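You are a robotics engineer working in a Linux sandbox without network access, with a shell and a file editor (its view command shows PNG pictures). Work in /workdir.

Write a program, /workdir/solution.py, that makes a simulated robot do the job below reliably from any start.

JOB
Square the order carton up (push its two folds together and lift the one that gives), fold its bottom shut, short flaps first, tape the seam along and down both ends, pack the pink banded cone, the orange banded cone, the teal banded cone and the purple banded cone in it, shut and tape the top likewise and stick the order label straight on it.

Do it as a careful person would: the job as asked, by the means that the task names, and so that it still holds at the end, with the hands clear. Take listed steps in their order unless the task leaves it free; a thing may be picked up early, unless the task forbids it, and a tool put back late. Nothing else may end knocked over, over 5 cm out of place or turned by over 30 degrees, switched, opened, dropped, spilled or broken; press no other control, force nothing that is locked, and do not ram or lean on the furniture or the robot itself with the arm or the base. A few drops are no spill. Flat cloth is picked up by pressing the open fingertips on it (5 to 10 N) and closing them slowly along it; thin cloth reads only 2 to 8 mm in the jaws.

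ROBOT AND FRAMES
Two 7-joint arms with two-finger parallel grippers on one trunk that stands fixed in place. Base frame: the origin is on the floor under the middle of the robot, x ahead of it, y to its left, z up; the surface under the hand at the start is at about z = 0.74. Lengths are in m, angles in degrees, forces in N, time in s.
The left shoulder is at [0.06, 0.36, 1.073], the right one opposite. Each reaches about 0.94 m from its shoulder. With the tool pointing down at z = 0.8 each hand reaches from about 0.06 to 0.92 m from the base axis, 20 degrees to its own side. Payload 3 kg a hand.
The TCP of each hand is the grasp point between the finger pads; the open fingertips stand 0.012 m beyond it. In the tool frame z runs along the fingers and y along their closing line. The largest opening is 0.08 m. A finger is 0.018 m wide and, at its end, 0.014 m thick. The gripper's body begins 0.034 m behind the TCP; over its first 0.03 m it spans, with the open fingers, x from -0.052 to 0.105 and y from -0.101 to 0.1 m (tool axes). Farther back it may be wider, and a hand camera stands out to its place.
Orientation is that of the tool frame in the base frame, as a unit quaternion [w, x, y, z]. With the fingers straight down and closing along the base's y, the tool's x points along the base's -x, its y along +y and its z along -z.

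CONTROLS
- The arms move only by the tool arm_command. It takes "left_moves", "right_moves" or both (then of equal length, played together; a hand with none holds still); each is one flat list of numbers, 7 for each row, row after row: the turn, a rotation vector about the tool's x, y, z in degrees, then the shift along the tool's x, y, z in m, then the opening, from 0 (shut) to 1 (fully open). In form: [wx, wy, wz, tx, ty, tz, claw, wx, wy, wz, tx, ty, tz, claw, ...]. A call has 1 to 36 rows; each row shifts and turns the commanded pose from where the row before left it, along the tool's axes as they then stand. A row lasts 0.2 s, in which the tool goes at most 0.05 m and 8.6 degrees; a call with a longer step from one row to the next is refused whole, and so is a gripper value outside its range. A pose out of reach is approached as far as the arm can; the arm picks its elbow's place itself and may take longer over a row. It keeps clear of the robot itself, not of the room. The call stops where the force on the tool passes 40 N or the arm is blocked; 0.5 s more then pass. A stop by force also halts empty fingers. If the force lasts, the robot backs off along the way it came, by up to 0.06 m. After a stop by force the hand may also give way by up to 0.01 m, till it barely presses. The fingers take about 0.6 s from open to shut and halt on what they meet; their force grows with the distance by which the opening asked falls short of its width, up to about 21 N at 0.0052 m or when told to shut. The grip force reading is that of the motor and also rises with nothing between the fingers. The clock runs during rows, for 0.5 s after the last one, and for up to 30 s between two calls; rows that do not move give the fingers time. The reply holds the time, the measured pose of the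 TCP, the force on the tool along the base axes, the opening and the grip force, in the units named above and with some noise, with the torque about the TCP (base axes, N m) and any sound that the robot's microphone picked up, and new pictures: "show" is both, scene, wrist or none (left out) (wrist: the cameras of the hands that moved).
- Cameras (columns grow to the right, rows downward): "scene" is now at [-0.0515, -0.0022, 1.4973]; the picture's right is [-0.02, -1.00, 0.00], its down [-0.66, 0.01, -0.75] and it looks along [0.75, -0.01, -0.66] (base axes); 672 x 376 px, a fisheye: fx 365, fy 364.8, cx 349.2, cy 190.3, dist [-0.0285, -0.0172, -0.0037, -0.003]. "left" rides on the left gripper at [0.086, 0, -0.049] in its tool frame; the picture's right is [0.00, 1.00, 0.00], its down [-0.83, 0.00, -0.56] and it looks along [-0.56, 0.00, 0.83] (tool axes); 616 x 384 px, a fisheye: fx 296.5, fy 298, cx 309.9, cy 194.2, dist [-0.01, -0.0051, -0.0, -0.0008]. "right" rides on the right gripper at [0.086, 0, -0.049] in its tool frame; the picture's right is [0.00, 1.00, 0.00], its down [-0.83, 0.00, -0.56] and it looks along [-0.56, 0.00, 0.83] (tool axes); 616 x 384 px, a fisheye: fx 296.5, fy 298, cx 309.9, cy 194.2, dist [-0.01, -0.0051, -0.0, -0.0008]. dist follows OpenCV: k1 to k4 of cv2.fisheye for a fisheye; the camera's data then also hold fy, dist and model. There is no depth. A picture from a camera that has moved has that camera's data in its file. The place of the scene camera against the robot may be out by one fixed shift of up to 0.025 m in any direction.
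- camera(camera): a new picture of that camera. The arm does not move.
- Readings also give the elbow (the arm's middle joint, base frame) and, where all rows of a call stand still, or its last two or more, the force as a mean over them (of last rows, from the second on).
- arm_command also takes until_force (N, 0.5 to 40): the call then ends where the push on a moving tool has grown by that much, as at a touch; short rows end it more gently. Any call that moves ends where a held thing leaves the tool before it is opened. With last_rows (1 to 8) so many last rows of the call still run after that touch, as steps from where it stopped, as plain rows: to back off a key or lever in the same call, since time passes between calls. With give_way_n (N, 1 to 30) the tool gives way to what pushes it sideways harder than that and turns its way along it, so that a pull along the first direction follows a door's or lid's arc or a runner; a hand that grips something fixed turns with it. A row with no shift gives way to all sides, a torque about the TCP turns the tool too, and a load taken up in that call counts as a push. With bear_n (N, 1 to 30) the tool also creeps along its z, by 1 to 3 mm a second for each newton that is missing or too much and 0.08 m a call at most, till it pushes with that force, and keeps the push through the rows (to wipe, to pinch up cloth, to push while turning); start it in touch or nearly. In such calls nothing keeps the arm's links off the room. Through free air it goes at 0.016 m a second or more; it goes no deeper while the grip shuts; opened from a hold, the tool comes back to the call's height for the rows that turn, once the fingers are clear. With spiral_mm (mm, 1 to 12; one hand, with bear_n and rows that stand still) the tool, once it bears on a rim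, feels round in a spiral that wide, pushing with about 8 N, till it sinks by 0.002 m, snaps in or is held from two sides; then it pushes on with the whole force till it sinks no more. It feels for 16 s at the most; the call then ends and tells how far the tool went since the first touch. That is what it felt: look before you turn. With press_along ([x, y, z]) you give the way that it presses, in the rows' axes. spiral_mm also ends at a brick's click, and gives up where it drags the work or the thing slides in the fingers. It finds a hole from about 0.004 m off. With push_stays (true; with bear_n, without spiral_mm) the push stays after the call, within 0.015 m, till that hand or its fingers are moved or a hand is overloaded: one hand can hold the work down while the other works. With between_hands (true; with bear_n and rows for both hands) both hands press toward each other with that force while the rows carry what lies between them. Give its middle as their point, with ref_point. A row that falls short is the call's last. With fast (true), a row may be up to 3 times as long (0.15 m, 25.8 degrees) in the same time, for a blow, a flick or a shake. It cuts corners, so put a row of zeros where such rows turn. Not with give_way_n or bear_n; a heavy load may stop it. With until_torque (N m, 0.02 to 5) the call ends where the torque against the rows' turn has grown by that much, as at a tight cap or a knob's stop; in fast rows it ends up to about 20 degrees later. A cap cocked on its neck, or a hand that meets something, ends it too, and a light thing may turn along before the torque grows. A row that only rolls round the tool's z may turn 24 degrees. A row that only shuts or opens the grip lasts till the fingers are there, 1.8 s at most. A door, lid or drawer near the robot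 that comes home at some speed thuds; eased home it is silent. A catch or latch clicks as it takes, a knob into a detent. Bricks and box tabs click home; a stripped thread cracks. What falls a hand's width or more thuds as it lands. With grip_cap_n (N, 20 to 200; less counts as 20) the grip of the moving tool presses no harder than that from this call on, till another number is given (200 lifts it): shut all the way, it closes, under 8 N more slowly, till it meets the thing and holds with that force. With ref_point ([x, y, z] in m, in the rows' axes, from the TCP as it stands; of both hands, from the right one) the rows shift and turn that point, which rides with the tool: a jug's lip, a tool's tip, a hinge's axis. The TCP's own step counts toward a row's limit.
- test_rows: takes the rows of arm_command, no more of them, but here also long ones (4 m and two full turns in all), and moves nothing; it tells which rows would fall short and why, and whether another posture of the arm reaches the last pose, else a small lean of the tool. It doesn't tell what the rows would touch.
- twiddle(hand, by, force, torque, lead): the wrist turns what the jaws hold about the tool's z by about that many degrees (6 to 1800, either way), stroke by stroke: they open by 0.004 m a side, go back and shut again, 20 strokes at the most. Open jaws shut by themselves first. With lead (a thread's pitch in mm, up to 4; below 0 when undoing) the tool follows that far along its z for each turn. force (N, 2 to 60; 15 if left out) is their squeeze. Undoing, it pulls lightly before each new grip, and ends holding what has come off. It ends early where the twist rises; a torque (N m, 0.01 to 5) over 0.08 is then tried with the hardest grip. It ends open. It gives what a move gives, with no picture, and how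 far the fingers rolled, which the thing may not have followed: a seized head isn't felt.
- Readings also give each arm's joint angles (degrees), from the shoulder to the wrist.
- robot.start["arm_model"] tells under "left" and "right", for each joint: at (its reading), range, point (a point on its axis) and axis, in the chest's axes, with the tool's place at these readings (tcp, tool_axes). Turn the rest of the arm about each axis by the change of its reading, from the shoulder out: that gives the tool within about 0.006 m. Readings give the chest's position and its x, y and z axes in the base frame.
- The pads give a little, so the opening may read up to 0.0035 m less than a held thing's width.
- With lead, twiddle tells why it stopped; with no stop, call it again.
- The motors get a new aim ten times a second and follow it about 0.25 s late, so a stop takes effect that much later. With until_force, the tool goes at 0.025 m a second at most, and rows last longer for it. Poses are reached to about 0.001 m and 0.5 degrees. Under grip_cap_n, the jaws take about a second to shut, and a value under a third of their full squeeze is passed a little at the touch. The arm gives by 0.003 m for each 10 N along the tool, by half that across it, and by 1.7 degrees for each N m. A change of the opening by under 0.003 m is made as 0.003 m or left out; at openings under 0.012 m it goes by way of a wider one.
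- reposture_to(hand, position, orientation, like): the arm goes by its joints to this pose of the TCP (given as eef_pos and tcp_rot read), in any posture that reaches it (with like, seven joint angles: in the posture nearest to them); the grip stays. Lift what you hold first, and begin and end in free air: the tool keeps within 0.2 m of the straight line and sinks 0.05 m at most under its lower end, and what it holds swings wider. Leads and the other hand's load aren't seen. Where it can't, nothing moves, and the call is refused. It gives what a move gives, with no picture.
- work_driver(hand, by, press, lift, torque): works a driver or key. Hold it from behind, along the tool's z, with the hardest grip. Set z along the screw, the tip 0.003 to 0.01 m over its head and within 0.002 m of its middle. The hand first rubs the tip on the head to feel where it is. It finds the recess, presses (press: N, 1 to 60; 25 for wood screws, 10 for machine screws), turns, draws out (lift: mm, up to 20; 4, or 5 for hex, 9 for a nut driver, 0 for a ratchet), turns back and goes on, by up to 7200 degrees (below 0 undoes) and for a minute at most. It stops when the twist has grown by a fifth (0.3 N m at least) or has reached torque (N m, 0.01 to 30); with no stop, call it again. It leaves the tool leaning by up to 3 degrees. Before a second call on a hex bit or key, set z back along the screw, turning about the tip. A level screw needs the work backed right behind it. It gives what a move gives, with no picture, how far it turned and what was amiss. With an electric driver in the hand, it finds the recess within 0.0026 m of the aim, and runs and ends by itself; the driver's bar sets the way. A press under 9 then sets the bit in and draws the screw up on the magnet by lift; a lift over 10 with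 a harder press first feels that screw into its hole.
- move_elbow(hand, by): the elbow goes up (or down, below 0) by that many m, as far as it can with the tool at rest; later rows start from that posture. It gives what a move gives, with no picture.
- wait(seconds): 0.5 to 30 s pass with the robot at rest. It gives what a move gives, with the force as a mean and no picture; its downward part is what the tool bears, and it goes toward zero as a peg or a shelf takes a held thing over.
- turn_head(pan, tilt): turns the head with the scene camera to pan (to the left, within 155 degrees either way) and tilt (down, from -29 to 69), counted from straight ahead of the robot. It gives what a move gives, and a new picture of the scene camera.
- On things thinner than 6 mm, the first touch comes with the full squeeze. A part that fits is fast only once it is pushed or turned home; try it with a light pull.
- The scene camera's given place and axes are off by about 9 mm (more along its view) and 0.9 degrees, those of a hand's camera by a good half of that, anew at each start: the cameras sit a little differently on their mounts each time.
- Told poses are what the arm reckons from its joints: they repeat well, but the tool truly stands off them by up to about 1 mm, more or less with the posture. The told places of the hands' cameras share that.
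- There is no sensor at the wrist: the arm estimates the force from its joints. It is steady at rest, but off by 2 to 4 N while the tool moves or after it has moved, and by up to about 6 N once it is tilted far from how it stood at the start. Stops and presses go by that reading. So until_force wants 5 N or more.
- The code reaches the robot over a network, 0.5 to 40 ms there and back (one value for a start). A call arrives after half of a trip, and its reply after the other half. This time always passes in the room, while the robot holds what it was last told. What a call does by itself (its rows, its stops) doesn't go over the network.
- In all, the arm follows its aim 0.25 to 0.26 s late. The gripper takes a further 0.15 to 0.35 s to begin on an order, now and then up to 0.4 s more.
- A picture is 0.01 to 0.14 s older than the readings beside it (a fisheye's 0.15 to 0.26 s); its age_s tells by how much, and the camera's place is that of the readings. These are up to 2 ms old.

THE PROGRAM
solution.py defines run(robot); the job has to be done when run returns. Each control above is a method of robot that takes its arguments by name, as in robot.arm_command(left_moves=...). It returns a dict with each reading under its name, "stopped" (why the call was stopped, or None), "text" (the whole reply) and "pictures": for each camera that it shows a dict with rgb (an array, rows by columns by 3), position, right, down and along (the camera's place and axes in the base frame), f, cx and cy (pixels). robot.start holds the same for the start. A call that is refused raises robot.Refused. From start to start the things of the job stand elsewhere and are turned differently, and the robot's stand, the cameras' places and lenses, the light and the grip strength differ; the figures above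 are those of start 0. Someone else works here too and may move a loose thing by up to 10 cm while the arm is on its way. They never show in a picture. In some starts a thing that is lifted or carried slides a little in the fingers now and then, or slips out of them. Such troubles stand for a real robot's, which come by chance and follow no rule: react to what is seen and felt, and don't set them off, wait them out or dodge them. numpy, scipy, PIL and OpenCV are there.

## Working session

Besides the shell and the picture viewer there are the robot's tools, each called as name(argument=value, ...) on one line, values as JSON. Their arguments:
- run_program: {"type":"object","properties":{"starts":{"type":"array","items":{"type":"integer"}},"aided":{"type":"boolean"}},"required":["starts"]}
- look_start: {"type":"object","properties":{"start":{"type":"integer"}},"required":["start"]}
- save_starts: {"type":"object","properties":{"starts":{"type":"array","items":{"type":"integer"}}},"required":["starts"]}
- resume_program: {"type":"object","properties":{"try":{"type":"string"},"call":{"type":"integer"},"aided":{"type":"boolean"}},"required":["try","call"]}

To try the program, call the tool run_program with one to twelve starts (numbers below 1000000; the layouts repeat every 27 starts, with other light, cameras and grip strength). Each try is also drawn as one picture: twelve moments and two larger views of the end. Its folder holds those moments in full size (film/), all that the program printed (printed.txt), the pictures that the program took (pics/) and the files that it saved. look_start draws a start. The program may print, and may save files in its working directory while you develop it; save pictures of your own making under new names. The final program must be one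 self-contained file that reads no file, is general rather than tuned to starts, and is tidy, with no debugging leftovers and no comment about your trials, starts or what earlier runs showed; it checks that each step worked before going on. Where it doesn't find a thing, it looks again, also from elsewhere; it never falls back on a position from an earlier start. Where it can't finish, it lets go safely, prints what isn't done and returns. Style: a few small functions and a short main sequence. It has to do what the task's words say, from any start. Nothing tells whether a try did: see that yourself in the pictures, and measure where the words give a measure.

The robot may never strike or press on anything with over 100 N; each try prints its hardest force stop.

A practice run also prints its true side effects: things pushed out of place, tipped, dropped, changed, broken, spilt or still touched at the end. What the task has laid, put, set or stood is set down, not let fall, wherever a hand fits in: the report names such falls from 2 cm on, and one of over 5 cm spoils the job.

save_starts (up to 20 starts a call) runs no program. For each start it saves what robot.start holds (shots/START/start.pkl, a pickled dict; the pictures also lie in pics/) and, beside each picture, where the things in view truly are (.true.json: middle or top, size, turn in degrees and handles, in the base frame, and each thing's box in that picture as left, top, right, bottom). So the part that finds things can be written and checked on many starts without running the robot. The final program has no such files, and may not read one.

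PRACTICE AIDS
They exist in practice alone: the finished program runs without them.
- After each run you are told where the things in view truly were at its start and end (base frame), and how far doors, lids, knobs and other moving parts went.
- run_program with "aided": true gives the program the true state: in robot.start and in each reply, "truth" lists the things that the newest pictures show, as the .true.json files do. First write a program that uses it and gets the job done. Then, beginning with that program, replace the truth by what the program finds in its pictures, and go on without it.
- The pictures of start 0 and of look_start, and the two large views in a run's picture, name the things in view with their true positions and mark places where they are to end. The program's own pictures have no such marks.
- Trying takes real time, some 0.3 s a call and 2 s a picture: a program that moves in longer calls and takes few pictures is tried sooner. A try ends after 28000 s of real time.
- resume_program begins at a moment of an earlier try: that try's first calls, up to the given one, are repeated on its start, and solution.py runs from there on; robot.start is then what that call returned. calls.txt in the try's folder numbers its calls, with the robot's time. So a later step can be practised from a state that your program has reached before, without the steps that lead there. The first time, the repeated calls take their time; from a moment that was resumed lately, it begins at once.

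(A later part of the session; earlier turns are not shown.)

run_program(starts=[101,103,104,105], aided=true)

```text
start 101: the program ran to its end; ended at 1066 s after 606 calls; force stops 0; side effects: none; picture: runs/074_start101/film.png
truly, at the start (base frame, m): pink banded cone middle [0.502, -0.121, 0.787], turned -145.0 degrees; order carton inside top [0.454, 0.202, 0.818], turned -76.0 degrees; orange banded cone middle [0.49, -0.202, 0.787], turned 15.0 degrees; teal banded cone middle [0.394, -0.083, 0.787], turned 59.0 degrees; purple banded cone middle [0.563, -0.231, 0.787], turned -97.0 degrees; order label middle [0.658, -0.116, 0.815], turned -76.0 degrees; order carton left wall middle [0.499, 0.245, 0.748], turned to 2.0 degrees (shut 90.0, open 0.0); order carton left top flap middle [0.591, 0.269, 0.748], turned to 0.0 degrees (shut 90.0, open 0.0); order carton front top flap middle [0.603, 0.241, 0.742], turned to 0.0 degrees (shut 90.0, open 0.0); order carton left bottom flap middle [0.407, 0.222, 0.748], turned to 0.0 degrees (shut 90.0, open 0.0); order carton back wall middle [0.544, 0.071, 0.751], turned to 178.0 degrees (shut 90.0, open 0.0); order carton front bottom flap middle [0.411, 0.192, 0.742], turned to 0.0 degrees (shut 90.0, open 0.0); label feeder middle [0.683, -0.109, 0.777], turned -76.0 degrees; order carton back top flap middle [0.64, 0.095, 0.751], turned to 0.0 degrees (shut 90.0, open 0.0); order carton back bottom flap middle [0.448, 0.046, 0.751], turned to 0.0 degrees (shut 90.0, open 0.0); order carton right wall middle [0.552, 0.042, 0.744], turned to 2.0 degrees (shut 90.0, open 0.0)
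truly, at the end (base frame, m): order carton middle [0.461, 0.101, 0.802], turned 0.0 degrees; order label middle [0.466, -0.014, 0.865], turned -90.0 degrees; order carton front top flap middle [0.461, 0.062, 0.863], turned to 90.2 degrees (shut 90.0, open 0.0); order carton right top flap middle [0.527, 0.025, 0.859], turned to 89.9 degrees (shut 90.0, open 0.0); order carton back top flap middle [0.457, -0.015, 0.863], turned to 90.2 degrees (shut 90.0, open 0.0); order carton left top flap middle [0.39, 0.023, 0.859], turned to 89.9 degrees (shut 90.0, open 0.0); order carton back wall middle [0.457, -0.053, 0.802], turned to 88.6 degrees (shut 90.0, open 0.0)
truly, parts that move: order carton left wall turns from 90 (shut) to 0 (open) degrees: 2 at the start, 2 to 135 on the way, 91.4 at the end; order carton left top flap turns from 90 (shut) to 0 (open) degrees: 0 at the start, -23.4 to 90.9 on the way, 89.9 at the end; order carton front top flap turns from 90 (shut) to 0 (open) degrees: 0 at the start, -48.6 to 90.4 on the way, 90.2 at the end; order carton left bottom flap turns from 90 (shut) to 0 (open) degrees: 0 at the start, 0 to 101.3 on the way, 89.7 at the end; order carton back wall turns from 90 (shut) to 0 (open) degrees: 178 at the start, 45 to 178 on the way, 88.6 at the end; order carton front bottom flap turns from 90 (shut) to 0 (open) degrees: 0 at the start, -1.4 to 90.3 on the way, 90 at the end; order carton back top flap turns from 90 (shut) to 0 (open) degrees: 0 at the start, -48.6 to 90.4 on the way, 90.2 at the end; order carton back bottom flap turns from 90 (shut) to 0 (open) degrees: 0 at the start, -15.9 to 90.3 on the way, 90 at the end

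start 103: the program ran to its end; ended at 300 s after 178 calls; force stops 0; side effects: order carton left is still touched; order carton back bottom is still touched; picture: runs/074_start103/film.png
truly, at the start (base frame, m): pink banded cone middle [0.479, -0.284, 0.787], turned -75.0 degrees; order carton inside top [0.538, 0.113, 0.818], turned -88.0 degrees; orange banded cone middle [0.443, -0.189, 0.787], turned 71.0 degrees; teal banded cone middle [0.77, 0.071, 0.787], turned -177.0 degrees; purple banded cone middle [0.43, -0.1, 0.787], turned -58.0 degrees; order label middle [0.642, -0.22, 0.815], turned -114.0 degrees; label feeder middle [0.666, -0.231, 0.777], turned -114.0 degrees; order carton right bottom flap middle [0.504, -0.069, 0.744], turned to -0.0 degrees (shut 90.0, open 0.0); order carton left wall middle [0.591, 0.145, 0.748], turned to 2.0 degrees (shut 90.0, open 0.0); order carton back bottom flap middle [0.499, -0.039, 0.751], turned to 0.0 degrees (shut 90.0, open 0.0); order carton left bottom flap middle [0.496, 0.141, 0.748], turned to 0.0 degrees (shut 90.0, open 0.0); order carton right wall middle [0.599, -0.065, 0.744], turned to 2.0 degrees (shut 90.0, open 0.0); red tape gun middle [0.637, 0.325, 0.769], turned -3.0 degrees; order carton left top flap middle [0.686, 0.149, 0.748], turned to 0.0 degrees (shut 90.0, open 0.0); order carton back wall middle [0.598, -0.035, 0.751], turned to 178.0 degrees (shut 90.0, open 0.0); order carton front bottom flap middle [0.493, 0.111, 0.742], turned to 0.0 degrees (shut 90.0, open 0.0)
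truly, at the end (base frame, m): pink banded cone middle [0.522, -0.469, 0.787], turned -74.0 degrees; order carton inside top [0.524, 0.119, 0.818], turned -102.0 degrees; orange banded cone middle [0.634, -0.468, 0.787], turned 71.0 degrees; teal banded cone middle [0.563, -0.57, 0.787], turned -178.0 degrees; purple banded cone middle [0.442, -0.539, 0.787], turned -58.0 degrees; order label middle [0.638, -0.227, 0.815], turned -110.0 degrees; order carton left wall middle [0.584, 0.137, 0.748], turned to 2.0 degrees (shut 90.0, open 0.0); order carton left top flap middle [0.677, 0.117, 0.748], turned to 0.0 degrees (shut 90.0, open 0.0); order carton front top flap middle [0.674, 0.087, 0.742], turned to 0.1 degrees (shut 90.0, open 0.0); order carton right bottom flap middle [0.447, -0.049, 0.744], turned to -0.1 degrees (shut 90.0, open 0.0); order carton back bottom flap middle [0.45, -0.018, 0.75], turned to 0.5 degrees (shut 90.0, open 0.0); order carton left bottom flap middle [0.491, 0.157, 0.748], turned to 0.0 degrees (shut 90.0, open 0.0); order carton front bottom flap middle [0.481, 0.128, 0.742], turned to 0.1 degrees (shut 90.0, open 0.0); order carton right wall middle [0.54, -0.069, 0.744], turned to 2.0 degrees (shut 90.0, open 0.0); order carton back wall middle [0.547, -0.039, 0.751], turned to 178.0 degrees (shut 90.0, open 0.0); order carton back top flap middle [0.643, -0.06, 0.751], turned to 0.0 degrees (shut 90.0, open 0.0)
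truly, parts that move: order carton right bottom flap turns from 90 (shut) to 0 (open) degrees: -0 at the start, -0.1 to -0 on the way, -0.1 at the end; order carton left wall turns from 90 (shut) to 0 (open) degrees: 2 at the start, 2 to 2 on the way, 2 at the end; order carton back bottom flap turns from 90 (shut) to 0 (open) degrees: 0 at the start, 0 to 0.6 on the way, 0.5 at the end; order carton left bottom flap turns from 90 (shut) to 0 (open) degrees: 0 at the start, 0 to 0 on the way, 0 at the end; order carton right wall turns from 90 (shut) to 0 (open) degrees: 2 at the start, 2 to 2 on the way, 2 at the end; order carton left top flap turns from 90 (shut) to 0 (open) degrees: 0 at the start, 0 to 0 on the way, 0 at the end; order carton back wall turns from 90 (shut) to 0 (open) degrees: 178 at the start, 178 to 178 on the way, 178 at the end; order carton front bottom flap turns from 90 (shut) to 0 (open) degrees: 0 at the start, 0 to 0.1 on the way, 0.1 at the end
FAILED open Failed('the flat carton could not be slid into the open')

start 104: the program ran to its end; ended at 815 s after 450 calls; force stops 6, the hardest at 52 N; side effects: order carton back bottom is still touched; order carton front bottom is still touched; picture: runs/074_start104/film.png
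truly, at the start (base frame, m): pink banded cone middle [0.34, -0.103, 0.787], turned -3.0 degrees; order carton inside top [0.404, 0.194, 0.818], turned -84.0 degrees; orange banded cone middle [0.503, -0.168, 0.787], turned 64.0 degrees; teal banded cone middle [0.644, 0.068, 0.787], turned 112.0 degrees; purple banded cone middle [0.49, -0.287, 0.787], turned -40.0 degrees; order label middle [0.618, -0.103, 0.815], turned -112.0 degrees; order carton left top flap middle [0.549, 0.24, 0.748], turned to 0.0 degrees (shut 90.0, open 0.0); order carton left wall middle [0.455, 0.23, 0.748], turned to 2.0 degrees (shut 90.0, open 0.0); order carton front top flap middle [0.556, 0.211, 0.742], turned to 0.0 degrees (shut 90.0, open 0.0); red tape gun middle [0.577, 0.434, 0.769], turned 0.0 degrees; label feeder middle [0.642, -0.113, 0.777], turned -112.0 degrees; order carton left bottom flap middle [0.361, 0.22, 0.748], turned to 0.0 degrees (shut 90.0, open 0.0); order carton front bottom flap middle [0.36, 0.19, 0.742], turned to 0.0 degrees (shut 90.0, open 0.0); order carton back top flap middle [0.573, 0.062, 0.751], turned to 0.0 degrees (shut 90.0, open 0.0); order carton back wall middle [0.474, 0.051, 0.751], turned to 178.0 degrees (shut 90.0, open 0.0); order carton right wall middle [0.478, 0.021, 0.744], turned to 2.0 degrees (shut 90.0, open 0.0)
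truly, at the end (base frame, m): order carton middle [0.425, 0.015, 0.876], turned -172.0 degrees; pink banded cone middle [0.627, -0.471, 0.787], turned -1.0 degrees; order carton inside top [0.436, -0.061, 0.931], turned -172.0 degrees; orange banded cone middle [0.406, -0.471, 0.787], turned 64.0 degrees; teal banded cone middle [0.555, -0.572, 0.787], turned 112.0 degrees; purple banded cone middle [0.516, -0.471, 0.787], turned -41.0 degrees; order label middle [0.639, -0.092, 0.815], turned -122.0 degrees; order carton right bottom flap middle [0.37, -0.069, 0.933], turned to 90.8 degrees (shut 90.0, open 0.0); order carton left bottom flap middle [0.506, -0.052, 0.933], turned to 91.0 degrees (shut 90.0, open 0.0); order carton left wall middle [0.544, -0.045, 0.876], turned to 91.8 degrees (shut 90.0, open 0.0); order carton right wall middle [0.332, -0.076, 0.876], turned to 91.8 degrees (shut 90.0, open 0.0); order carton front bottom flap middle [0.43, -0.023, 0.937], turned to 90.4 degrees (shut 90.0, open 0.0); order carton back bottom flap middle [0.446, -0.098, 0.937], turned to 90.4 degrees (shut 90.0, open 0.0); order carton back wall middle [0.452, -0.136, 0.876], turned to 88.2 degrees (shut 90.0, open 0.0); order carton right top flap middle [0.333, -0.076, 0.782], turned to 1.2 degrees (shut 90.0, open 0.0); label feeder middle [0.646, -0.108, 0.777], turned -117.0 degrees
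truly, parts that move: order carton left top flap turns from 90 (shut) to 0 (open) degrees: 0 at the start, -1.4 to 0 on the way, -0.9 at the end; order carton left wall turns from 90 (shut) to 0 (open) degrees: 2 at the start, 2 to 135 on the way, 91.8 at the end; order carton front top flap turns from 90 (shut) to 0 (open) degrees: 0 at the start, -0.5 to 2.8 on the way, 0.2 at the end; order carton left bottom flap turns from 90 (shut) to 0 (open) degrees: 0 at the start, 0 to 102.8 on the way, 91 at the end; order carton front bottom flap turns from 90 (shut) to 0 (open) degrees: 0 at the start, 0 to 90.4 on the way, 90.4 at the end; order carton back top flap turns from 90 (shut) to 0 (open) degrees: 0 at the start, -1.2 to 2.3 on the way, 2.1 at the end; order carton back wall turns from 90 (shut) to 0 (open) degrees: 178 at the start, 45 to 178 on the way, 88.2 at the end; order carton right wall turns from 90 (shut) to 0 (open) degrees: 2 at the start, 2 to 135 on the way, 91.8 at the end
FAILED bottom Failed('the short flaps would not stay folded')

start 105: the program ran to its end; ended at 1088 s after 608 calls; force stops 1, the hardest at 40 N; side effects: none; picture: runs/074_start105/film.png
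truly, at the start (base frame, m): pink banded cone middle [0.588, -0.173, 0.787], turned -102.0 degrees; order carton inside top [0.54, 0.222, 0.818], turned -91.0 degrees; orange banded cone middle [0.495, -0.178, 0.787], turned -111.0 degrees; teal banded cone middle [0.559, -0.099, 0.787], turned -127.0 degrees; purple banded cone middle [0.613, -0.252, 0.787], turned -21.0 degrees; order label middle [0.743, -0.128, 0.815], turned -118.0 degrees; order carton left wall middle [0.595, 0.251, 0.748], turned to 2.0 degrees (shut 90.0, open 0.0); order carton left bottom flap middle [0.5, 0.253, 0.748], turned to 0.0 degrees (shut 90.0, open 0.0); order carton front bottom flap middle [0.496, 0.223, 0.742], turned to 0.0 degrees (shut 90.0, open 0.0); order carton left top flap middle [0.69, 0.25, 0.748], turned to 0.0 degrees (shut 90.0, open 0.0); order carton front top flap middle [0.694, 0.22, 0.742], turned to 0.0 degrees (shut 90.0, open 0.0); red tape gun middle [0.661, 0.414, 0.769], turned 1.0 degrees; order carton back wall middle [0.593, 0.071, 0.751], turned to 178.0 degrees (shut 90.0, open 0.0); order carton back bottom flap middle [0.494, 0.073, 0.751], turned to 0.0 degrees (shut 90.0, open 0.0); order carton back top flap middle [0.691, 0.07, 0.751], turned to 0.0 degrees (shut 90.0, open 0.0); order carton right wall middle [0.592, 0.041, 0.744], turned to 2.0 degrees (shut 90.0, open 0.0)
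truly, at the end (base frame, m): order carton middle [0.561, 0.186, 0.802], turned 6.0 degrees; order label middle [0.577, 0.071, 0.865], turned -84.0 degrees; order carton front top flap middle [0.565, 0.148, 0.863], turned to 90.2 degrees (shut 90.0, open 0.0); order carton left top flap middle [0.499, 0.101, 0.859], turned to 89.9 degrees (shut 90.0, open 0.0); order carton right top flap middle [0.636, 0.117, 0.859], turned to 89.9 degrees (shut 90.0, open 0.0); order carton back top flap middle [0.57, 0.07, 0.863], turned to 90.2 degrees (shut 90.0, open 0.0); order carton left wall middle [0.461, 0.098, 0.802], turned to 91.2 degrees (shut 90.0, open 0.0)
truly, parts that move: order carton left wall turns from 90 (shut) to 0 (open) degrees: 2 at the start, 2 to 135 on the way, 91.2 at the end; order carton left bottom flap turns from 90 (shut) to 0 (open) degrees: 0 at the start, 0 to 101.5 on the way, 89.7 at the end; order carton front bottom flap turns from 90 (shut) to 0 (open) degrees: 0 at the start, -1.4 to 90.3 on the way, 90 at the end; order carton left top flap turns from 90 (shut) to 0 (open) degrees: 0 at the start, -23.5 to 90.4 on the way, 89.9 at the end; order carton front top flap turns from 90 (shut) to 0 (open) degrees: 0 at the start, -48.8 to 90.4 on the way, 90.2 at the end; order carton back wall turns from 90 (shut) to 0 (open) degrees: 178 at the start, 45 to 178 on the way, 88.8 at the end; order carton back bottom flap turns from 90 (shut) to 0 (open) degrees: 0 at the start, -21.8 to 90.3 on the way, 90 at the end; order carton back top flap turns from 90 (shut) to 0 (open) degrees: 0 at the start, -48.6 to 90.3 on the way, 90.2 at the end
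```

```bash
cd /workdir; ls; wc -l src/*.py; ls -d */ | tail -30; cat mk.sh
```

```text
__pycache__
cam.py
dev
last.sh
mk.sh
mont.py
pics
runs
shots
solution.py
src
start0
tab.py
truth0.pkl
v
  277 src/a_core.py
  291 src/b_see.py
  129 src/c_room.py
  145 src/d_paths.py
   83 src/dbg.py
  208 src/e_steps.py
  242 src/f_seal.py
   49 src/g_main.py
    3 src/t1.py
 1427 total
__pycache__/
dev/
pics/
runs/
shots/
src/
start0/
v/
#!/bin/bash
cd /workdir; cat "$@" > solution.py; python3 -m py_compile solution.py
```

```bash
cd /workdir; cat src/a_core.py
```

```text
"""Squares up the order carton, tapes its bottom, packs four cones, tapes its top and labels it."""
from collections import namedtuple
from contextlib import suppress
from functools import reduce
from itertools import combinations

import cv2
import numpy as np
from scipy import ndimage, optimize
from scipy.spatial.transform import Rotation

X, Y, Z = np.eye(3)
SIDE = {"left": 1, "right": -1}
TABLE = 0.74
CRUISE = 1.13                    # a hand at this height clears everything on the table
TIP = 0.012                      # the fingertips stand this far beyond the TCP
LENS = np.array([0.086, 0, -0.049])
LENS_AXES = np.array([[0, -0.8268, -0.5625], [1, 0, 0], [0, -0.5625, 0.8268]])


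class Failed(Exception):
    """A step could not be done."""


# ---------------------------------------------------------------- geometry

def vec(*values):
    return np.array(values, float)


def unit(v):
    return np.asarray(v, float) / np.linalg.norm(v)


def sin(degrees):
    return np.sin(np.radians(degrees))


def cos(degrees):
    return np.cos(np.radians(degrees))


def rot(axis, degrees):
    return Rotation.from_rotvec(unit(axis) * np.radians(degrees)).as_matrix()


def frame(z, x):
    """The tool's axes with the fingers along z and the camera's side toward x."""
    z = unit(z)
    x = unit(x - z * np.dot(x, z))
    return np.column_stack([x, np.cross(z, x), z])


def tip_pose(point, axes):
    return point - TIP * axes[:, 2], axes


def raised(pose, by):
    return pose[0] + Z * by, pose[1]


def pair(*poses):
    """A path of the left hand about a thing's middle, with the right hand opposite."""
    half = rot(Z, 180)
    return {"left": list(poses), "right": [(half @ point, half @ axes) for point, axes in poses]}


def above(paths, by):
    """The first pose of each path, raised."""
    return {hand: [raised(path[0], by)] for hand, path in paths.items()}


def joined(*parts):
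    return {hand: [pose for part in parts for pose in part.get(hand, [])] for hand in SIDE
            if any(hand in part for part in parts)}


def view_pose(eye, target, down):
    """The tool's pose that has its camera at eye, looking at target."""
    along = unit(target - eye)
    down = unit(down - along * np.dot(down, along))
    axes = np.column_stack([np.cross(down, along), down, along]) @ LENS_AXES.T
    return eye - axes @ LENS, frame(axes[:, 2], axes[:, 0])


class Spot(namedtuple("Spot", "x y yaw z", defaults=(0.0, TABLE))):
    """A level frame: s is its forward axis and t the one to its left."""

    @property
    def s(self):
        return vec(cos(self.yaw), sin(self.yaw), 0)

    @property
    def t(self):
        return vec(-sin(self.yaw), cos(self.yaw), 0)

    def at(self, s=0.0, t=0.0, z=0.0):
        return vec(self.x, self.y, self.z + z) + self.s * s + self.t * t

    def place(self, points):
        return self.at() + np.asarray(points) @ np.array([self.s, self.t, Z])

    def local(self, points):
        return (np.asarray(points) - self.at()) @ np.array([self.s, self.t, Z]).T

    def pose(self, pose):
        return self.place(pose[0]), rot(Z, self.yaw) @ pose[1]

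    def paths(self, paths):
        return {hand: [self.pose(pose) for pose in path] for hand, path in paths.items()}

    def shifted(self, s=0.0, t=0.0, turn=0.0, z=0.0):
        return Spot(*self.at(s, t)[:2], self.yaw + turn, self.z + z)

    def toward(self, other, part):
        return Spot(*(vec(*self) * (1 - part) + vec(*other) * part))

    def near(self, other, distance, degrees):
        return np.hypot(self.x - other.x, self.y - other.y) < distance and abs(self.yaw - other.yaw) < degrees


# ---------------------------------------------------------------- the robot

class Arm:
    """The kinematics of one arm, to choose a posture that lasts through a whole path."""

    def __init__(self, start, hand):
        model, chest = start["arm_model"][hand], np.array(start["chest position"])
        self.home, self.limits = np.array(model["at"]), np.array(model["range"]) + [4, -4]
        self.points, self.axes = np.array(model["point"]) + chest, np.array([unit(a) for a in model["axis"]])
        self.tool = np.array(model["tcp"]) + chest, np.array(model["tool_axes"]).T

    def forward(self, joints):
        turn, shift, points, axes = np.eye(3), np.zeros(3), [], []
        steps = Rotation.from_rotvec(self.axes * np.radians(joints - self.home)[:, None]).as_matrix()
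        for axis, point, step in zip(self.axes, self.points, steps):
            points.append(turn @ point + shift)
            axes.append(turn @ axis)
            turn, shift = turn @ step, shift + turn @ (point - step @ point)
        return turn @ self.tool[0] + shift, turn @ self.tool[1], np.array(points), np.array(axes)

    def inverse(self, pose, joints):
        for _ in range(30):
            tcp, tool, points, axes = self.forward(joints)
            error = np.r_[pose[0] - tcp, 0.3 * Rotation.from_matrix(pose[1] @ tool.T).as_rotvec()]
            jacobian = np.vstack([np.cross(axes, tcp - points).T, 0.3 * axes.T])
            inverse = jacobian.T @ np.linalg.inv(jacobian @ jacobian.T + 1e-4 * np.eye(6))
            elbow_up = vec(0, 0, -0.3 * np.radians(joints[2]), 0, 0, 0, 0)
            step = np.degrees(inverse @ error + (np.eye(7) - inverse @ jacobian) @ elbow_up)
            joints = np.clip(joints + step * min(1, 25 / (np.abs(step).max() + 1e-9)), *self.limits.T)
            if np.abs(step).max() < 0.2:
                break
        return joints, np.linalg.norm(error)

    def posture(self, path):
        """The joint angles at the path's first pose from which the rest is the easiest."""
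        choices = []
        for seed in ((10, 15, 0, 115, roll, 60, spin) for roll in (-90, 0, 90) for spin in (-150, -45, 60)):
            joints = first = self.inverse(path[0], vec(*seed))[0]
            cost = 0
            for pose in path:
                joints, error = self.inverse(pose, joints)
                margin = min((joints - self.limits[:, 0]).min(), (self.limits[:, 1] - joints).min())
                cost += 100 * error + (abs(joints[2]) + abs(joints[4])) / 300 + max(0, 16 - margin) / 30
            choices.append((cost, list(first)))
        return min(choices)[1]


class Bot:
    """The robot, moved by poses (position, axes) in the base frame."""

    def __init__(self, robot):
        self.robot, self.reply, self.heard = robot, robot.start, ""
        self.arms = {hand: Arm(robot.start, hand) for hand in SIDE}
        self.aim = {hand: self.pose(hand) for hand in SIDE}
        self.claw = {hand: min(1.0, self.opening(hand) / 0.08) for hand in SIDE}
        self.mount = {hand: np.zeros(6) for hand in SIDE}
        self.white = {hand: np.zeros(3) for hand in SIDE}
        self.pinning = None      # the hand that has to stay where it is, holding flaps down

    def pose(self, hand):
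        w, *xyz = self.reply[hand + "_tcp_rot"]
        return vec(*self.reply[hand + "_eef_pos"]), Rotation.from_quat([*xyz, w]).as_matrix()

    def force(self, hand):
        return vec(*self.reply[hand + "_force"])

    def opening(self, hand):
        return self.reply[hand + "_opening"]

    def lag(self, hand):
        """How far the hand stands off its commanded place."""
        return self.pose(hand)[0] - self.aim[hand][0]

    def call(self, control, **arguments):
        self.reply = getattr(self.robot, control)(**arguments)
        self.heard += "".join(line for line in self.reply["text"].splitlines() if line.startswith("heard"))
        return not self.reply["stopped"]

    def rows(self, paths, step, turn):
        """Straight paths cut into rows of equal number: for each hand a list of (row, pose after it)."""
        now, rows = dict(self.aim), {hand: [] for hand in paths}
        for goals in zip(*paths.values()):
            legs = {hand: (goal[0] - now[hand][0], Rotation.from_matrix(now[hand][1].T @ goal[1]).as_rotvec())
                    for hand, goal in zip(paths, goals)}
            count = int(max(max(np.linalg.norm(shift) / step, np.degrees(np.linalg.norm(spin)) / turn)
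                            for shift, spin in legs.values()) * 0.999) + 1
            for hand, (shift, spin) in legs.items():
                for _ in range(count):
                    position, axes = now[hand]
                    now[hand] = position + shift / count, axes @ Rotation.from_rotvec(spin / count).as_matrix()
                    rows[hand].append(([*np.degrees(spin / count), *(axes.T @ shift / count), self.claw[hand]], now[hand]))
        return rows

    def move(self, paths, step=0.045, turn=8, claw=None, **options):
        """Plays a pose or a list of poses for each hand named; False if that was stopped."""
        paths = {hand: path if isinstance(path, list) else [path] for hand, path in paths.items()}
        if claw is not None:
            self.claw.update(dict.fromkeys(paths, claw))
        rows = self.rows(paths, step, turn)
        for first in range(0, len(rows[next(iter(rows))]), 36):
            part = {hand: rows[hand][first:first + 36] for hand in rows}
            moves = {hand + "_moves": [float(v) for row, _ in part[hand] for v in row] for hand in part}
            free = self.call("arm_command", **moves, **options)
            self.aim.update({hand: part[hand][-1][1] if free else self.pose(hand) for hand in part})
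            if not free:
                return False
        return True

    def shift(self, shifts, **options):
        return self.move({hand: (self.aim[hand][0] + by, self.aim[hand][1]) for hand, by in shifts.items()}, **options)

    def grip(self, hand, claw):
        self.shift({hand: 0 * Z}, claw=claw)
        return self.opening(hand)

    def clear(self):
        """Takes the hands up and out to their own sides, above everything on the table."""
        self.move({hand: [raised(pose, max(0, CRUISE - pose[0][2])), (self.perch(hand), pose[1])]
                   for hand, pose in self.aim.items() if hand != self.pinning})

    @staticmethod
    def perch(hand, aside=0.27):
        return vec(0.5, aside * SIDE[hand], 1.18)

    def fly(self, paths, claw=None):
        """Goes by way of the perch to the first pose of each path, in a posture that suits the whole path."""
        paths = {hand: path if isinstance(path, list) else [path] for hand, path in paths.items()}
        self.clear()
        for hand, path in paths.items():
            pose = self.perch(hand, 0.27 if len(paths) > 1 else np.clip(path[0][0][1] * SIDE[hand], 0.1, 0.4)), path[0][1]
            x, y, z, w = Rotation.from_matrix(pose[1]).as_quat().tolist()
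            try:
                free = self.call("reposture_to", hand=hand, position=pose[0].tolist(), orientation=[w, x, y, z],
                                 like=[float(v) for v in self.arms[hand].posture([pose] + path)])
                self.aim[hand] = pose if free else self.pose(hand)
            except self.robot.Refused:
                self.move({hand: pose})
        return self.move({hand: path[0] for hand, path in paths.items()}, claw=claw)

    def press(self, ways, force, stiffness, reach):
        """Moves the hands along their ways till they push with that force; False if nothing resists within reach."""
        def push():
            return np.mean([-self.force(hand) @ way for hand, way in ways.items()])

        free, gone = push(), 0
        while push() - free < force - 1.5:
            step = (force - push() + free) / stiffness
            gone += step
            if gone > reach or not self.shift({hand: way * step for hand, way in ways.items()}, step=0.004):
                return False
        return True

    def picture(self, hand):
        self.call("wait", seconds=0.5)
        data = self.robot.camera(camera=hand)["pictures"][hand]
        return Picture(data, self.mount[hand], self.white[hand])
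```

```bash
cd /workdir; cat src/b_see.py
```

```text
# ---------------------------------------------------------------- pictures

HUES = {"pink": (19, 13, 0.3), "orange": (-34, 11, 0.5), "teal": (182, 35, 0.15), "purple": (55, 25, 0.18),
        "red": (-7, 11, 0.4), "tape": (-60, 12, 0.55), "card": (-63, 8, 0.28), "wood": (-46, 9, 0.15)}
WOOD = vec(4.88, 4.67, 4.44)     # log of the table's colour in neutral light
FINGER_ROW = 292                 # the fingers hide what is below this row of a hand's picture


def blur(image, width):
    return cv2.GaussianBlur(np.asarray(image, np.float32), (0, 0), width)


def level_grid(z, step, xs=(0.25, 1.0), ys=(-0.75, 0.7)):
    x, y = np.meshgrid(np.arange(*xs, step), np.arange(*ys, step), indexing="ij")
    return np.stack([x, y, np.full_like(x, z)], -1)


class Picture:
    """A fisheye picture; mount is the camera's true turn and shift from its told place, white its colour cast."""

    def __init__(self, data, mount, white):
        self.data, self.layers = data, {}
        self.colour = (np.log(np.asarray(data["rgb"], np.float32) + 4) - white).astype(np.float32)
        axes = np.array([data["right"], data["down"], data["along"]], float).T
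        self.eye = np.array(data["position"]) + axes @ mount[3:]
        self.axes = axes @ Rotation.from_rotvec(mount[:3]).as_matrix()

    def pixels(self, points):
        seen = ((np.asarray(points) - self.eye) @ self.axes).astype(np.float32)
        radius = np.hypot(seen[..., :1], seen[..., 1:2]) + 1e-9
        angle = np.minimum(np.arctan2(radius, seen[..., 2:]), 1.5)
        stretch = np.polyval(np.float32([*self.data["dist"][::-1], 1]), angle * angle)
        focal, centre = np.float32([[self.data["f"], self.data["fy"]], [self.data["cx"], self.data["cy"]]])
        return centre + focal * seen[..., :2] * (angle * stretch / radius)

    @staticmethod
    def read(image, pixels):
        """The image's values at the pixels; nan where it shows nothing of the room."""
        flat = np.resize(pixels, (pixels.size // 2000 + 1, 1000, 2))
        values = cv2.remap(image[:FINGER_ROW], flat, None, cv2.INTER_LINEAR, borderValue=[np.nan] * 4)
        return values.reshape(flat.size // 2, -1)[:pixels.size // 2].reshape(pixels.shape[:-1] + image.shape[2:])

    def sample(self, points, name=None):
        return self.read(self.colour if name is None else self.mask(name), self.pixels(points))

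    def mask(self, name):
        if name not in self.layers:
            red, green, blue = cv2.split(blur(self.colour, 0.8))
            depth, hue = cv2.cartToPolar(red - green, blue - green, angleInDegrees=True)
            if name in HUES:
                middle, width, least = HUES[name]
                mask = (np.abs((hue - middle + 180) % 360 - 180) < width) & (depth > least)
            else:
                mask = (depth < 0.2) & (green > WOOD[1] + 0.25 if name == "white" else green < WOOD[1] + 0.25)
            self.layers[name] = blur(mask, 0.8)
        return self.layers[name]

    def contrast(self, lines, width):
        """How strong an edge lies along each line (points on the last axis but one), from 0 to 1."""
        if width not in self.layers:
            self.layers[width] = [slope * width for slope in np.gradient(blur(self.colour, width), axis=(1, 0))]
        pixels = self.pixels(lines)
        along, middles = np.diff(pixels, axis=-2), (pixels[..., 1:, :] + pixels[..., :-1, :]) / 2
        along /= np.linalg.norm(along, axis=-1, keepdims=True) + 1e-6
        rightward, downward = (self.read(slope, middles) for slope in self.layers[width])
        strength = np.linalg.norm((rightward * along[..., 1:] - downward * along[..., :1]).mean(-2), axis=-1)
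        return strength / (strength + 0.1)


def grain(picture, grid, width):
    """The table's grain on the grid, how it changes with the camera's mount, and where it is seen."""
    rays, grey = grid - picture.eye, np.nan_to_num(picture.sample(grid).mean(-1))
    wood = (-rays[..., 2] > 0.6 * np.linalg.norm(rays, axis=-1)) & (np.abs(grey - WOOD.mean()) < 0.55)
    wood &= blur(np.nan_to_num(picture.sample(grid, "wood")), 1) > 0.5
    wood = ndimage.binary_erosion(wood, iterations=3)
    fine = [blur(grey * wood, w) / (blur(wood, w) + 1e-6) for w in (width, 3 * width)]
    slope = np.stack(np.gradient(fine[0] - fine[1], grid[1, 0, 0] - grid[0, 0, 0]), -1)
    pull = np.dstack([slope, -(slope * rays[..., :2]).sum(-1) / rays[..., 2]])
    change = -np.dstack([np.cross(rays, pull) @ picture.axes, pull @ picture.axes])
    return fine[0] - fine[1], change, wood & (blur(wood, 1.5 * width) > 0.9)


def calibrate(bot, shots):
    """Finds the hand cameras' colour casts and true mounts from the table in the shots (hand, camera's data)."""
    hands, prior = list(SIDE), np.tile([1 / 0.008] * 3 + [1 / 0.005] * 3, 2) ** 2
    for hand in hands:
        table = level_grid(TABLE, 0.01, (0.45, 0.8), (-0.7, 0.5))
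        colours = [Picture(data, np.zeros(6), 0).sample(table) for owner, data in shots if owner == hand]
        bot.white[hand] = np.nanmedian(colours, (0, 1, 2)) - WOOD
    for step, width in [(0.006, 1.5)] * 4 + [(0.004, 1.0)] * 5 + [(0.003, 0.8)] * 5:
        grid = level_grid(TABLE, step)
        maps = [(hands.index(hand), *grain(Picture(data, bot.mount[hand], bot.white[hand]), grid, width))
                for hand, data in shots]
        mounts = np.concatenate([bot.mount[hand] for hand in hands])
        normal, side = np.diag(prior), -prior * mounts
        for (a, fine_a, change_a, seen_a), (b, fine_b, change_b, seen_b) in combinations(maps, 2):
            both = seen_a & seen_b
            error, jacobian = (fine_a - fine_b)[both], np.zeros((both.sum(), 12))
            jacobian[:, 6 * a:6 * a + 6] += change_a[both]
            jacobian[:, 6 * b:6 * b + 6] -= change_b[both]
            weight = 0.02 / (0.012 ** 2 + error ** 2)
            normal, side = normal + jacobian.T * weight @ jacobian, side - jacobian.T @ (weight * error)
        bot.mount.update(zip(hands, (mounts + 1.6 * np.linalg.solve(normal, side)).reshape(2, 6)))


# ---------------------------------------------------------------- shapes

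FLAP, LEAFLET_SLOPE = 0.075, 0.51
UPRIGHT, INVERTED = 0.123, 0.197               # height of the upper flaps' hinges, either way up
Shape = namedtuple("Shape", "patches lines")   # points of each colour, and edges, in a thing's own frame
Fit = namedtuple("Fit", "spot angle cover sharpness")


def anneal(score, low, high, count):
    """The best (x, y, yaw, angle) between low and high by score(tries, size), where size shrinks from 1."""
    random = np.random.default_rng(1)
    tries = random.uniform(low, high, (count, 4))
    for size in 0.72 ** np.arange(13):
        best = tries[np.argsort(-score(tries, size))[:int(4 + 50 * size)]]
        steps = random.normal(size=(420, 4)) * [0.012, 0.012, 8, 12] * size
        tries = np.vstack([best, np.clip(np.resize(best, steps.shape) + steps, low, high)])
        tries[-80:, 3] = random.uniform(low[3], high[3], 80)
    return best[0]


def spread_out(points, tries):
    """Points of a thing's own frame at each of the tries."""
    turns = Rotation.from_euler("z", -tries[:, 2:3], degrees=True).as_matrix()
    return (points @ turns + np.insert(tries[:, None, :2], 2, TABLE, -1)).astype(np.float32)


def match(pictures, shapes, tries, width):
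    """Score, colour cover and edge sharpness of tries of a shape that is given at the angles 0, 90 and 180."""
    along, across = cos(tries[:, 3]), sin(tries[:, 3])
    weights = np.column_stack([1 + along - across, 2 * across, 1 - along - across]) / 2

    def placed(parts):
        points = (weights @ np.reshape(parts, (3, -1))).reshape(len(tries), -1, 3)
        return spread_out(points, tries).reshape((len(tries),) + np.shape(parts)[1:])

    def tally(values, even):
        seen = (~np.isnan(values)).sum((0, 2))
        return np.nansum(values - even, (0, 2)) / values.shape[2], np.nansum(values, (0, 2)) / np.maximum(seen, 1)

    patches = {name: placed([shape.patches[name] for shape in shapes]) for name in shapes[0].patches}
    score, cover = np.mean([tally(np.array([picture.sample(points, name) for picture in pictures]), 0.25)
                            for name, points in patches.items()], 0)
    if not width:
        return score, cover, 0 * cover
    lines = placed([shape.lines for shape in shapes])
    edge, sharpness = tally(np.array([picture.contrast(lines, width) for picture in pictures]), 0.2)
    return score * min(1, width / 4) + 2 * edge, cover, sharpness


def locate(pictures, shape, guess, spread, angles=(0, 0)):
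    """Where shape(angle) best fits the pictures, within spread (x, y, yaw) of the guess."""
    shapes = [shape(angle) for angle in (0, 90, 180)]
    low, high = vec(*vec(*guess[:3]) - spread, angles[0]), vec(*vec(*guess[:3]) + spread, angles[1])

    def score(tries, size):
        return match(pictures, shapes, tries, 0 if size == 1 else 4 if size > 0.3 else 2 if size > 0.1 else 1)[0]

    best = anneal(score, low, high, int(np.clip(np.prod((high - low) / [0.02, 0.02, 20, 30] + 1), 1500, 9000)))
    _, cover, sharpness = match(pictures, shapes, best[None], 1)
    return Fit(Spot(*best[:3]), best[3], cover[0], sharpness[0])


def outline(*corners, piece=0.04):
    """A run of straight edges, cut into lines of four points."""
    lines = []
    for a, b in zip(corners, corners[1:]):
        knots = np.linspace(a, b, max(1, round(np.linalg.norm(np.subtract(a, b)) / piece)) + 1)
        lines += [np.linspace(p, q, 4) for p, q in zip(knots, knots[1:])]
    return lines


def ring(centre, radius, count=8):
    angles = np.arange(count)[:, None] * 360 / count
    return centre + radius * (X * cos(angles) + Y * sin(angles))


def circle(centre, radius):
    points = ring(centre, radius, 18)
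    return [np.roll(points, -n, 0)[:4] for n in range(0, 18, 3)]


def lattice(xs, ys, z):
    return [vec(x, y, z) for x in xs for y in ys]


def rectangle(xs, ys, z):
    return outline(*[vec(xs[i], ys[j], z) for i, j in ((0, 0), (1, 0), (1, 1), (0, 1), (0, 0))])


def cone_shape(colour):
    yarn = np.vstack([ring(Z * 0.084, 0.013), ring(Z * 0.07, 0.014), ring(Z * 0.008, 0.018)])
    return lambda _: Shape({colour: yarn}, circle(Z * 0.085, 0.0165) + circle(Z * 0.095, 0.004))


def gun_shape(_):
    """The tape gun on its side, from the middle of its roller."""
    hub = vec(-0.105, 0.0588, 0.055)
    return Shape({"red": [*ring(hub, 0.028), *lattice(np.linspace(-0.27, -0.18, 4), (0.027, 0.039), 0.04)]},
                 circle(hub, 0.038) + circle(hub, 0.0535) + rectangle((-0.292, -0.166), (0.022, 0.044), 0.042))


def label_shape(_):
    """The label on its feeder."""
    white = lattice((-0.05, -0.038, 0, 0.025, 0.05), (-0.032, 0.032), 0.075)
    slate = lattice((-0.015, 0.02, 0.05), (-0.049, 0.049), 0.075) + lattice([0.07], (-0.04, 0, 0.04), 0.075)
    return Shape({"white": white, "slate": slate}, rectangle((-0.057, 0.057), (-0.038, 0.038), 0.075))


def leaflet_shape(_):
    """The standing leaflet's face, from the middle of its foot."""
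    def face(t, height):
        return vec(LEAFLET_SLOPE * height, t, height)
    white = [face(t, 0.006) for t in np.linspace(-0.2, 0.2, 9)] + [face(t, h) for t in (-0.2, 0.2) for h in (0.05, 0.1, 0.15)]
    table = lattice([-0.012], np.linspace(-0.2, 0.2, 9), 0) + lattice([0], (-0.225, 0.225), 0)
    return Shape({"white": white, "wood": table},
                 outline(face(-0.21, 0.2), face(-0.21, 0), face(0.21, 0), face(0.21, 0.2)))


def table_shape(_):
    """The table's front edge."""
    return Shape({"wood": lattice((0.01, 0.03, 0.06), np.linspace(-0.7, 0.45, 12), 0)},
                 outline(-0.7 * Y, 0.45 * Y, piece=0.06))


def lying_shape(angle):
    """The carton on its long wall, opened by that angle, from the middle of its flat outline."""
    left = vec(0, 0.182, 0.003)
    ridge = left + 0.152 * (Z * sin(angle) - Y * cos(angle)) + Z * 0.004
    right = ridge - Y * 0.212
    card = [a + (b - a) * k + X * s for a, b in ((left, ridge), (ridge, right)) for k in (0.08, 0.5, 0.92)
            for s in (-0.125, -0.04, 0.04, 0.125)]
    rim = [corner + X * s for s, corners in ((0.135, (left, ridge, right)), (-0.135, (right, ridge, left))) for corner in corners]
    return Shape({"card": card}, outline(*rim, rim[0]))


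def corners(angle, height, out=0.0):
    """The corners of the standing carton whose walls meet at that angle."""
    across = X * cos(angle) + Y * sin(angle)
    return [X * (0.107 + out) * s + across * (0.077 + out) * t + Z * height for s, t in ((1, 1), (-1, 1), (-1, -1), (1, -1))]


def walls(angle, height):
    """The standing carton's upright folds and its foot."""
    foot = corners(angle, 0, 0.001)
    card = [corner + Z * z for corner in corners(angle, 0, -0.015) for z in (0.02, height / 2, height - 0.02)]
    posts = [line for corner in foot for line in outline(corner, corner + Z * height, piece=0.06)]
    return Shape({"card": card}, outline(*foot, foot[0], piece=0.07) + posts)


def tube_shape(top):
    """The carton on end with its flaps straight up, its walls meeting at the angle."""
    def shape(angle):
        a, b, c, d = corners(angle, top + FLAP)
        card, lines = walls(angle, top)
        for start, end, lower in ((a, b, 0), (b, c, 0.004), (c, d, 0), (d, a, 0.004)):
            lines = lines + outline(start * 0.98 + end * 0.02 - Z * lower, end * 0.98 + start * 0.02 - Z * lower, piece=0.1)
        return Shape(card, lines)
    return shape


def flaps_shape(top, out):
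    """The squared carton with its short (out is X) or long (out is Y) upper flaps folded inward by the angle."""
    def shape(angle):
        (card, lines), rim = walls(90, top), corners(90, top + 0.001, 0.001)
        lines = lines + outline(*rim, rim[0], piece=0.07)
        for way in (out, -out):
            hinge = way * [0.107, 0.077, 0] + Z * (top - 0.004 * abs(way[0]))
            along, flap = np.cross(Z, way) * [0.104, 0.073, 0], FLAP * (Z * cos(angle) - way * sin(angle))
            lines = lines + outline(hinge + along, hinge + along + flap, hinge - along + flap, hinge - along)
        return Shape(card, lines)
    return shape


def shut_shape(top):
    """The carton with its upper flaps shut."""
    card, lines = walls(90, top)
    rim = corners(90, top + 0.001, 0.001)
    return lambda _: Shape(card, lines + outline(*rim, rim[0]))


def stuck_shape(_):
    """The label on the carton's top."""
    white = lattice((-0.05, -0.038, 0, 0.025, 0.05), (-0.032, 0.032), UPRIGHT + 0.003)
    return Shape({"white": white}, rectangle((-0.057, 0.057), (-0.038, 0.038), UPRIGHT + 0.003))
```

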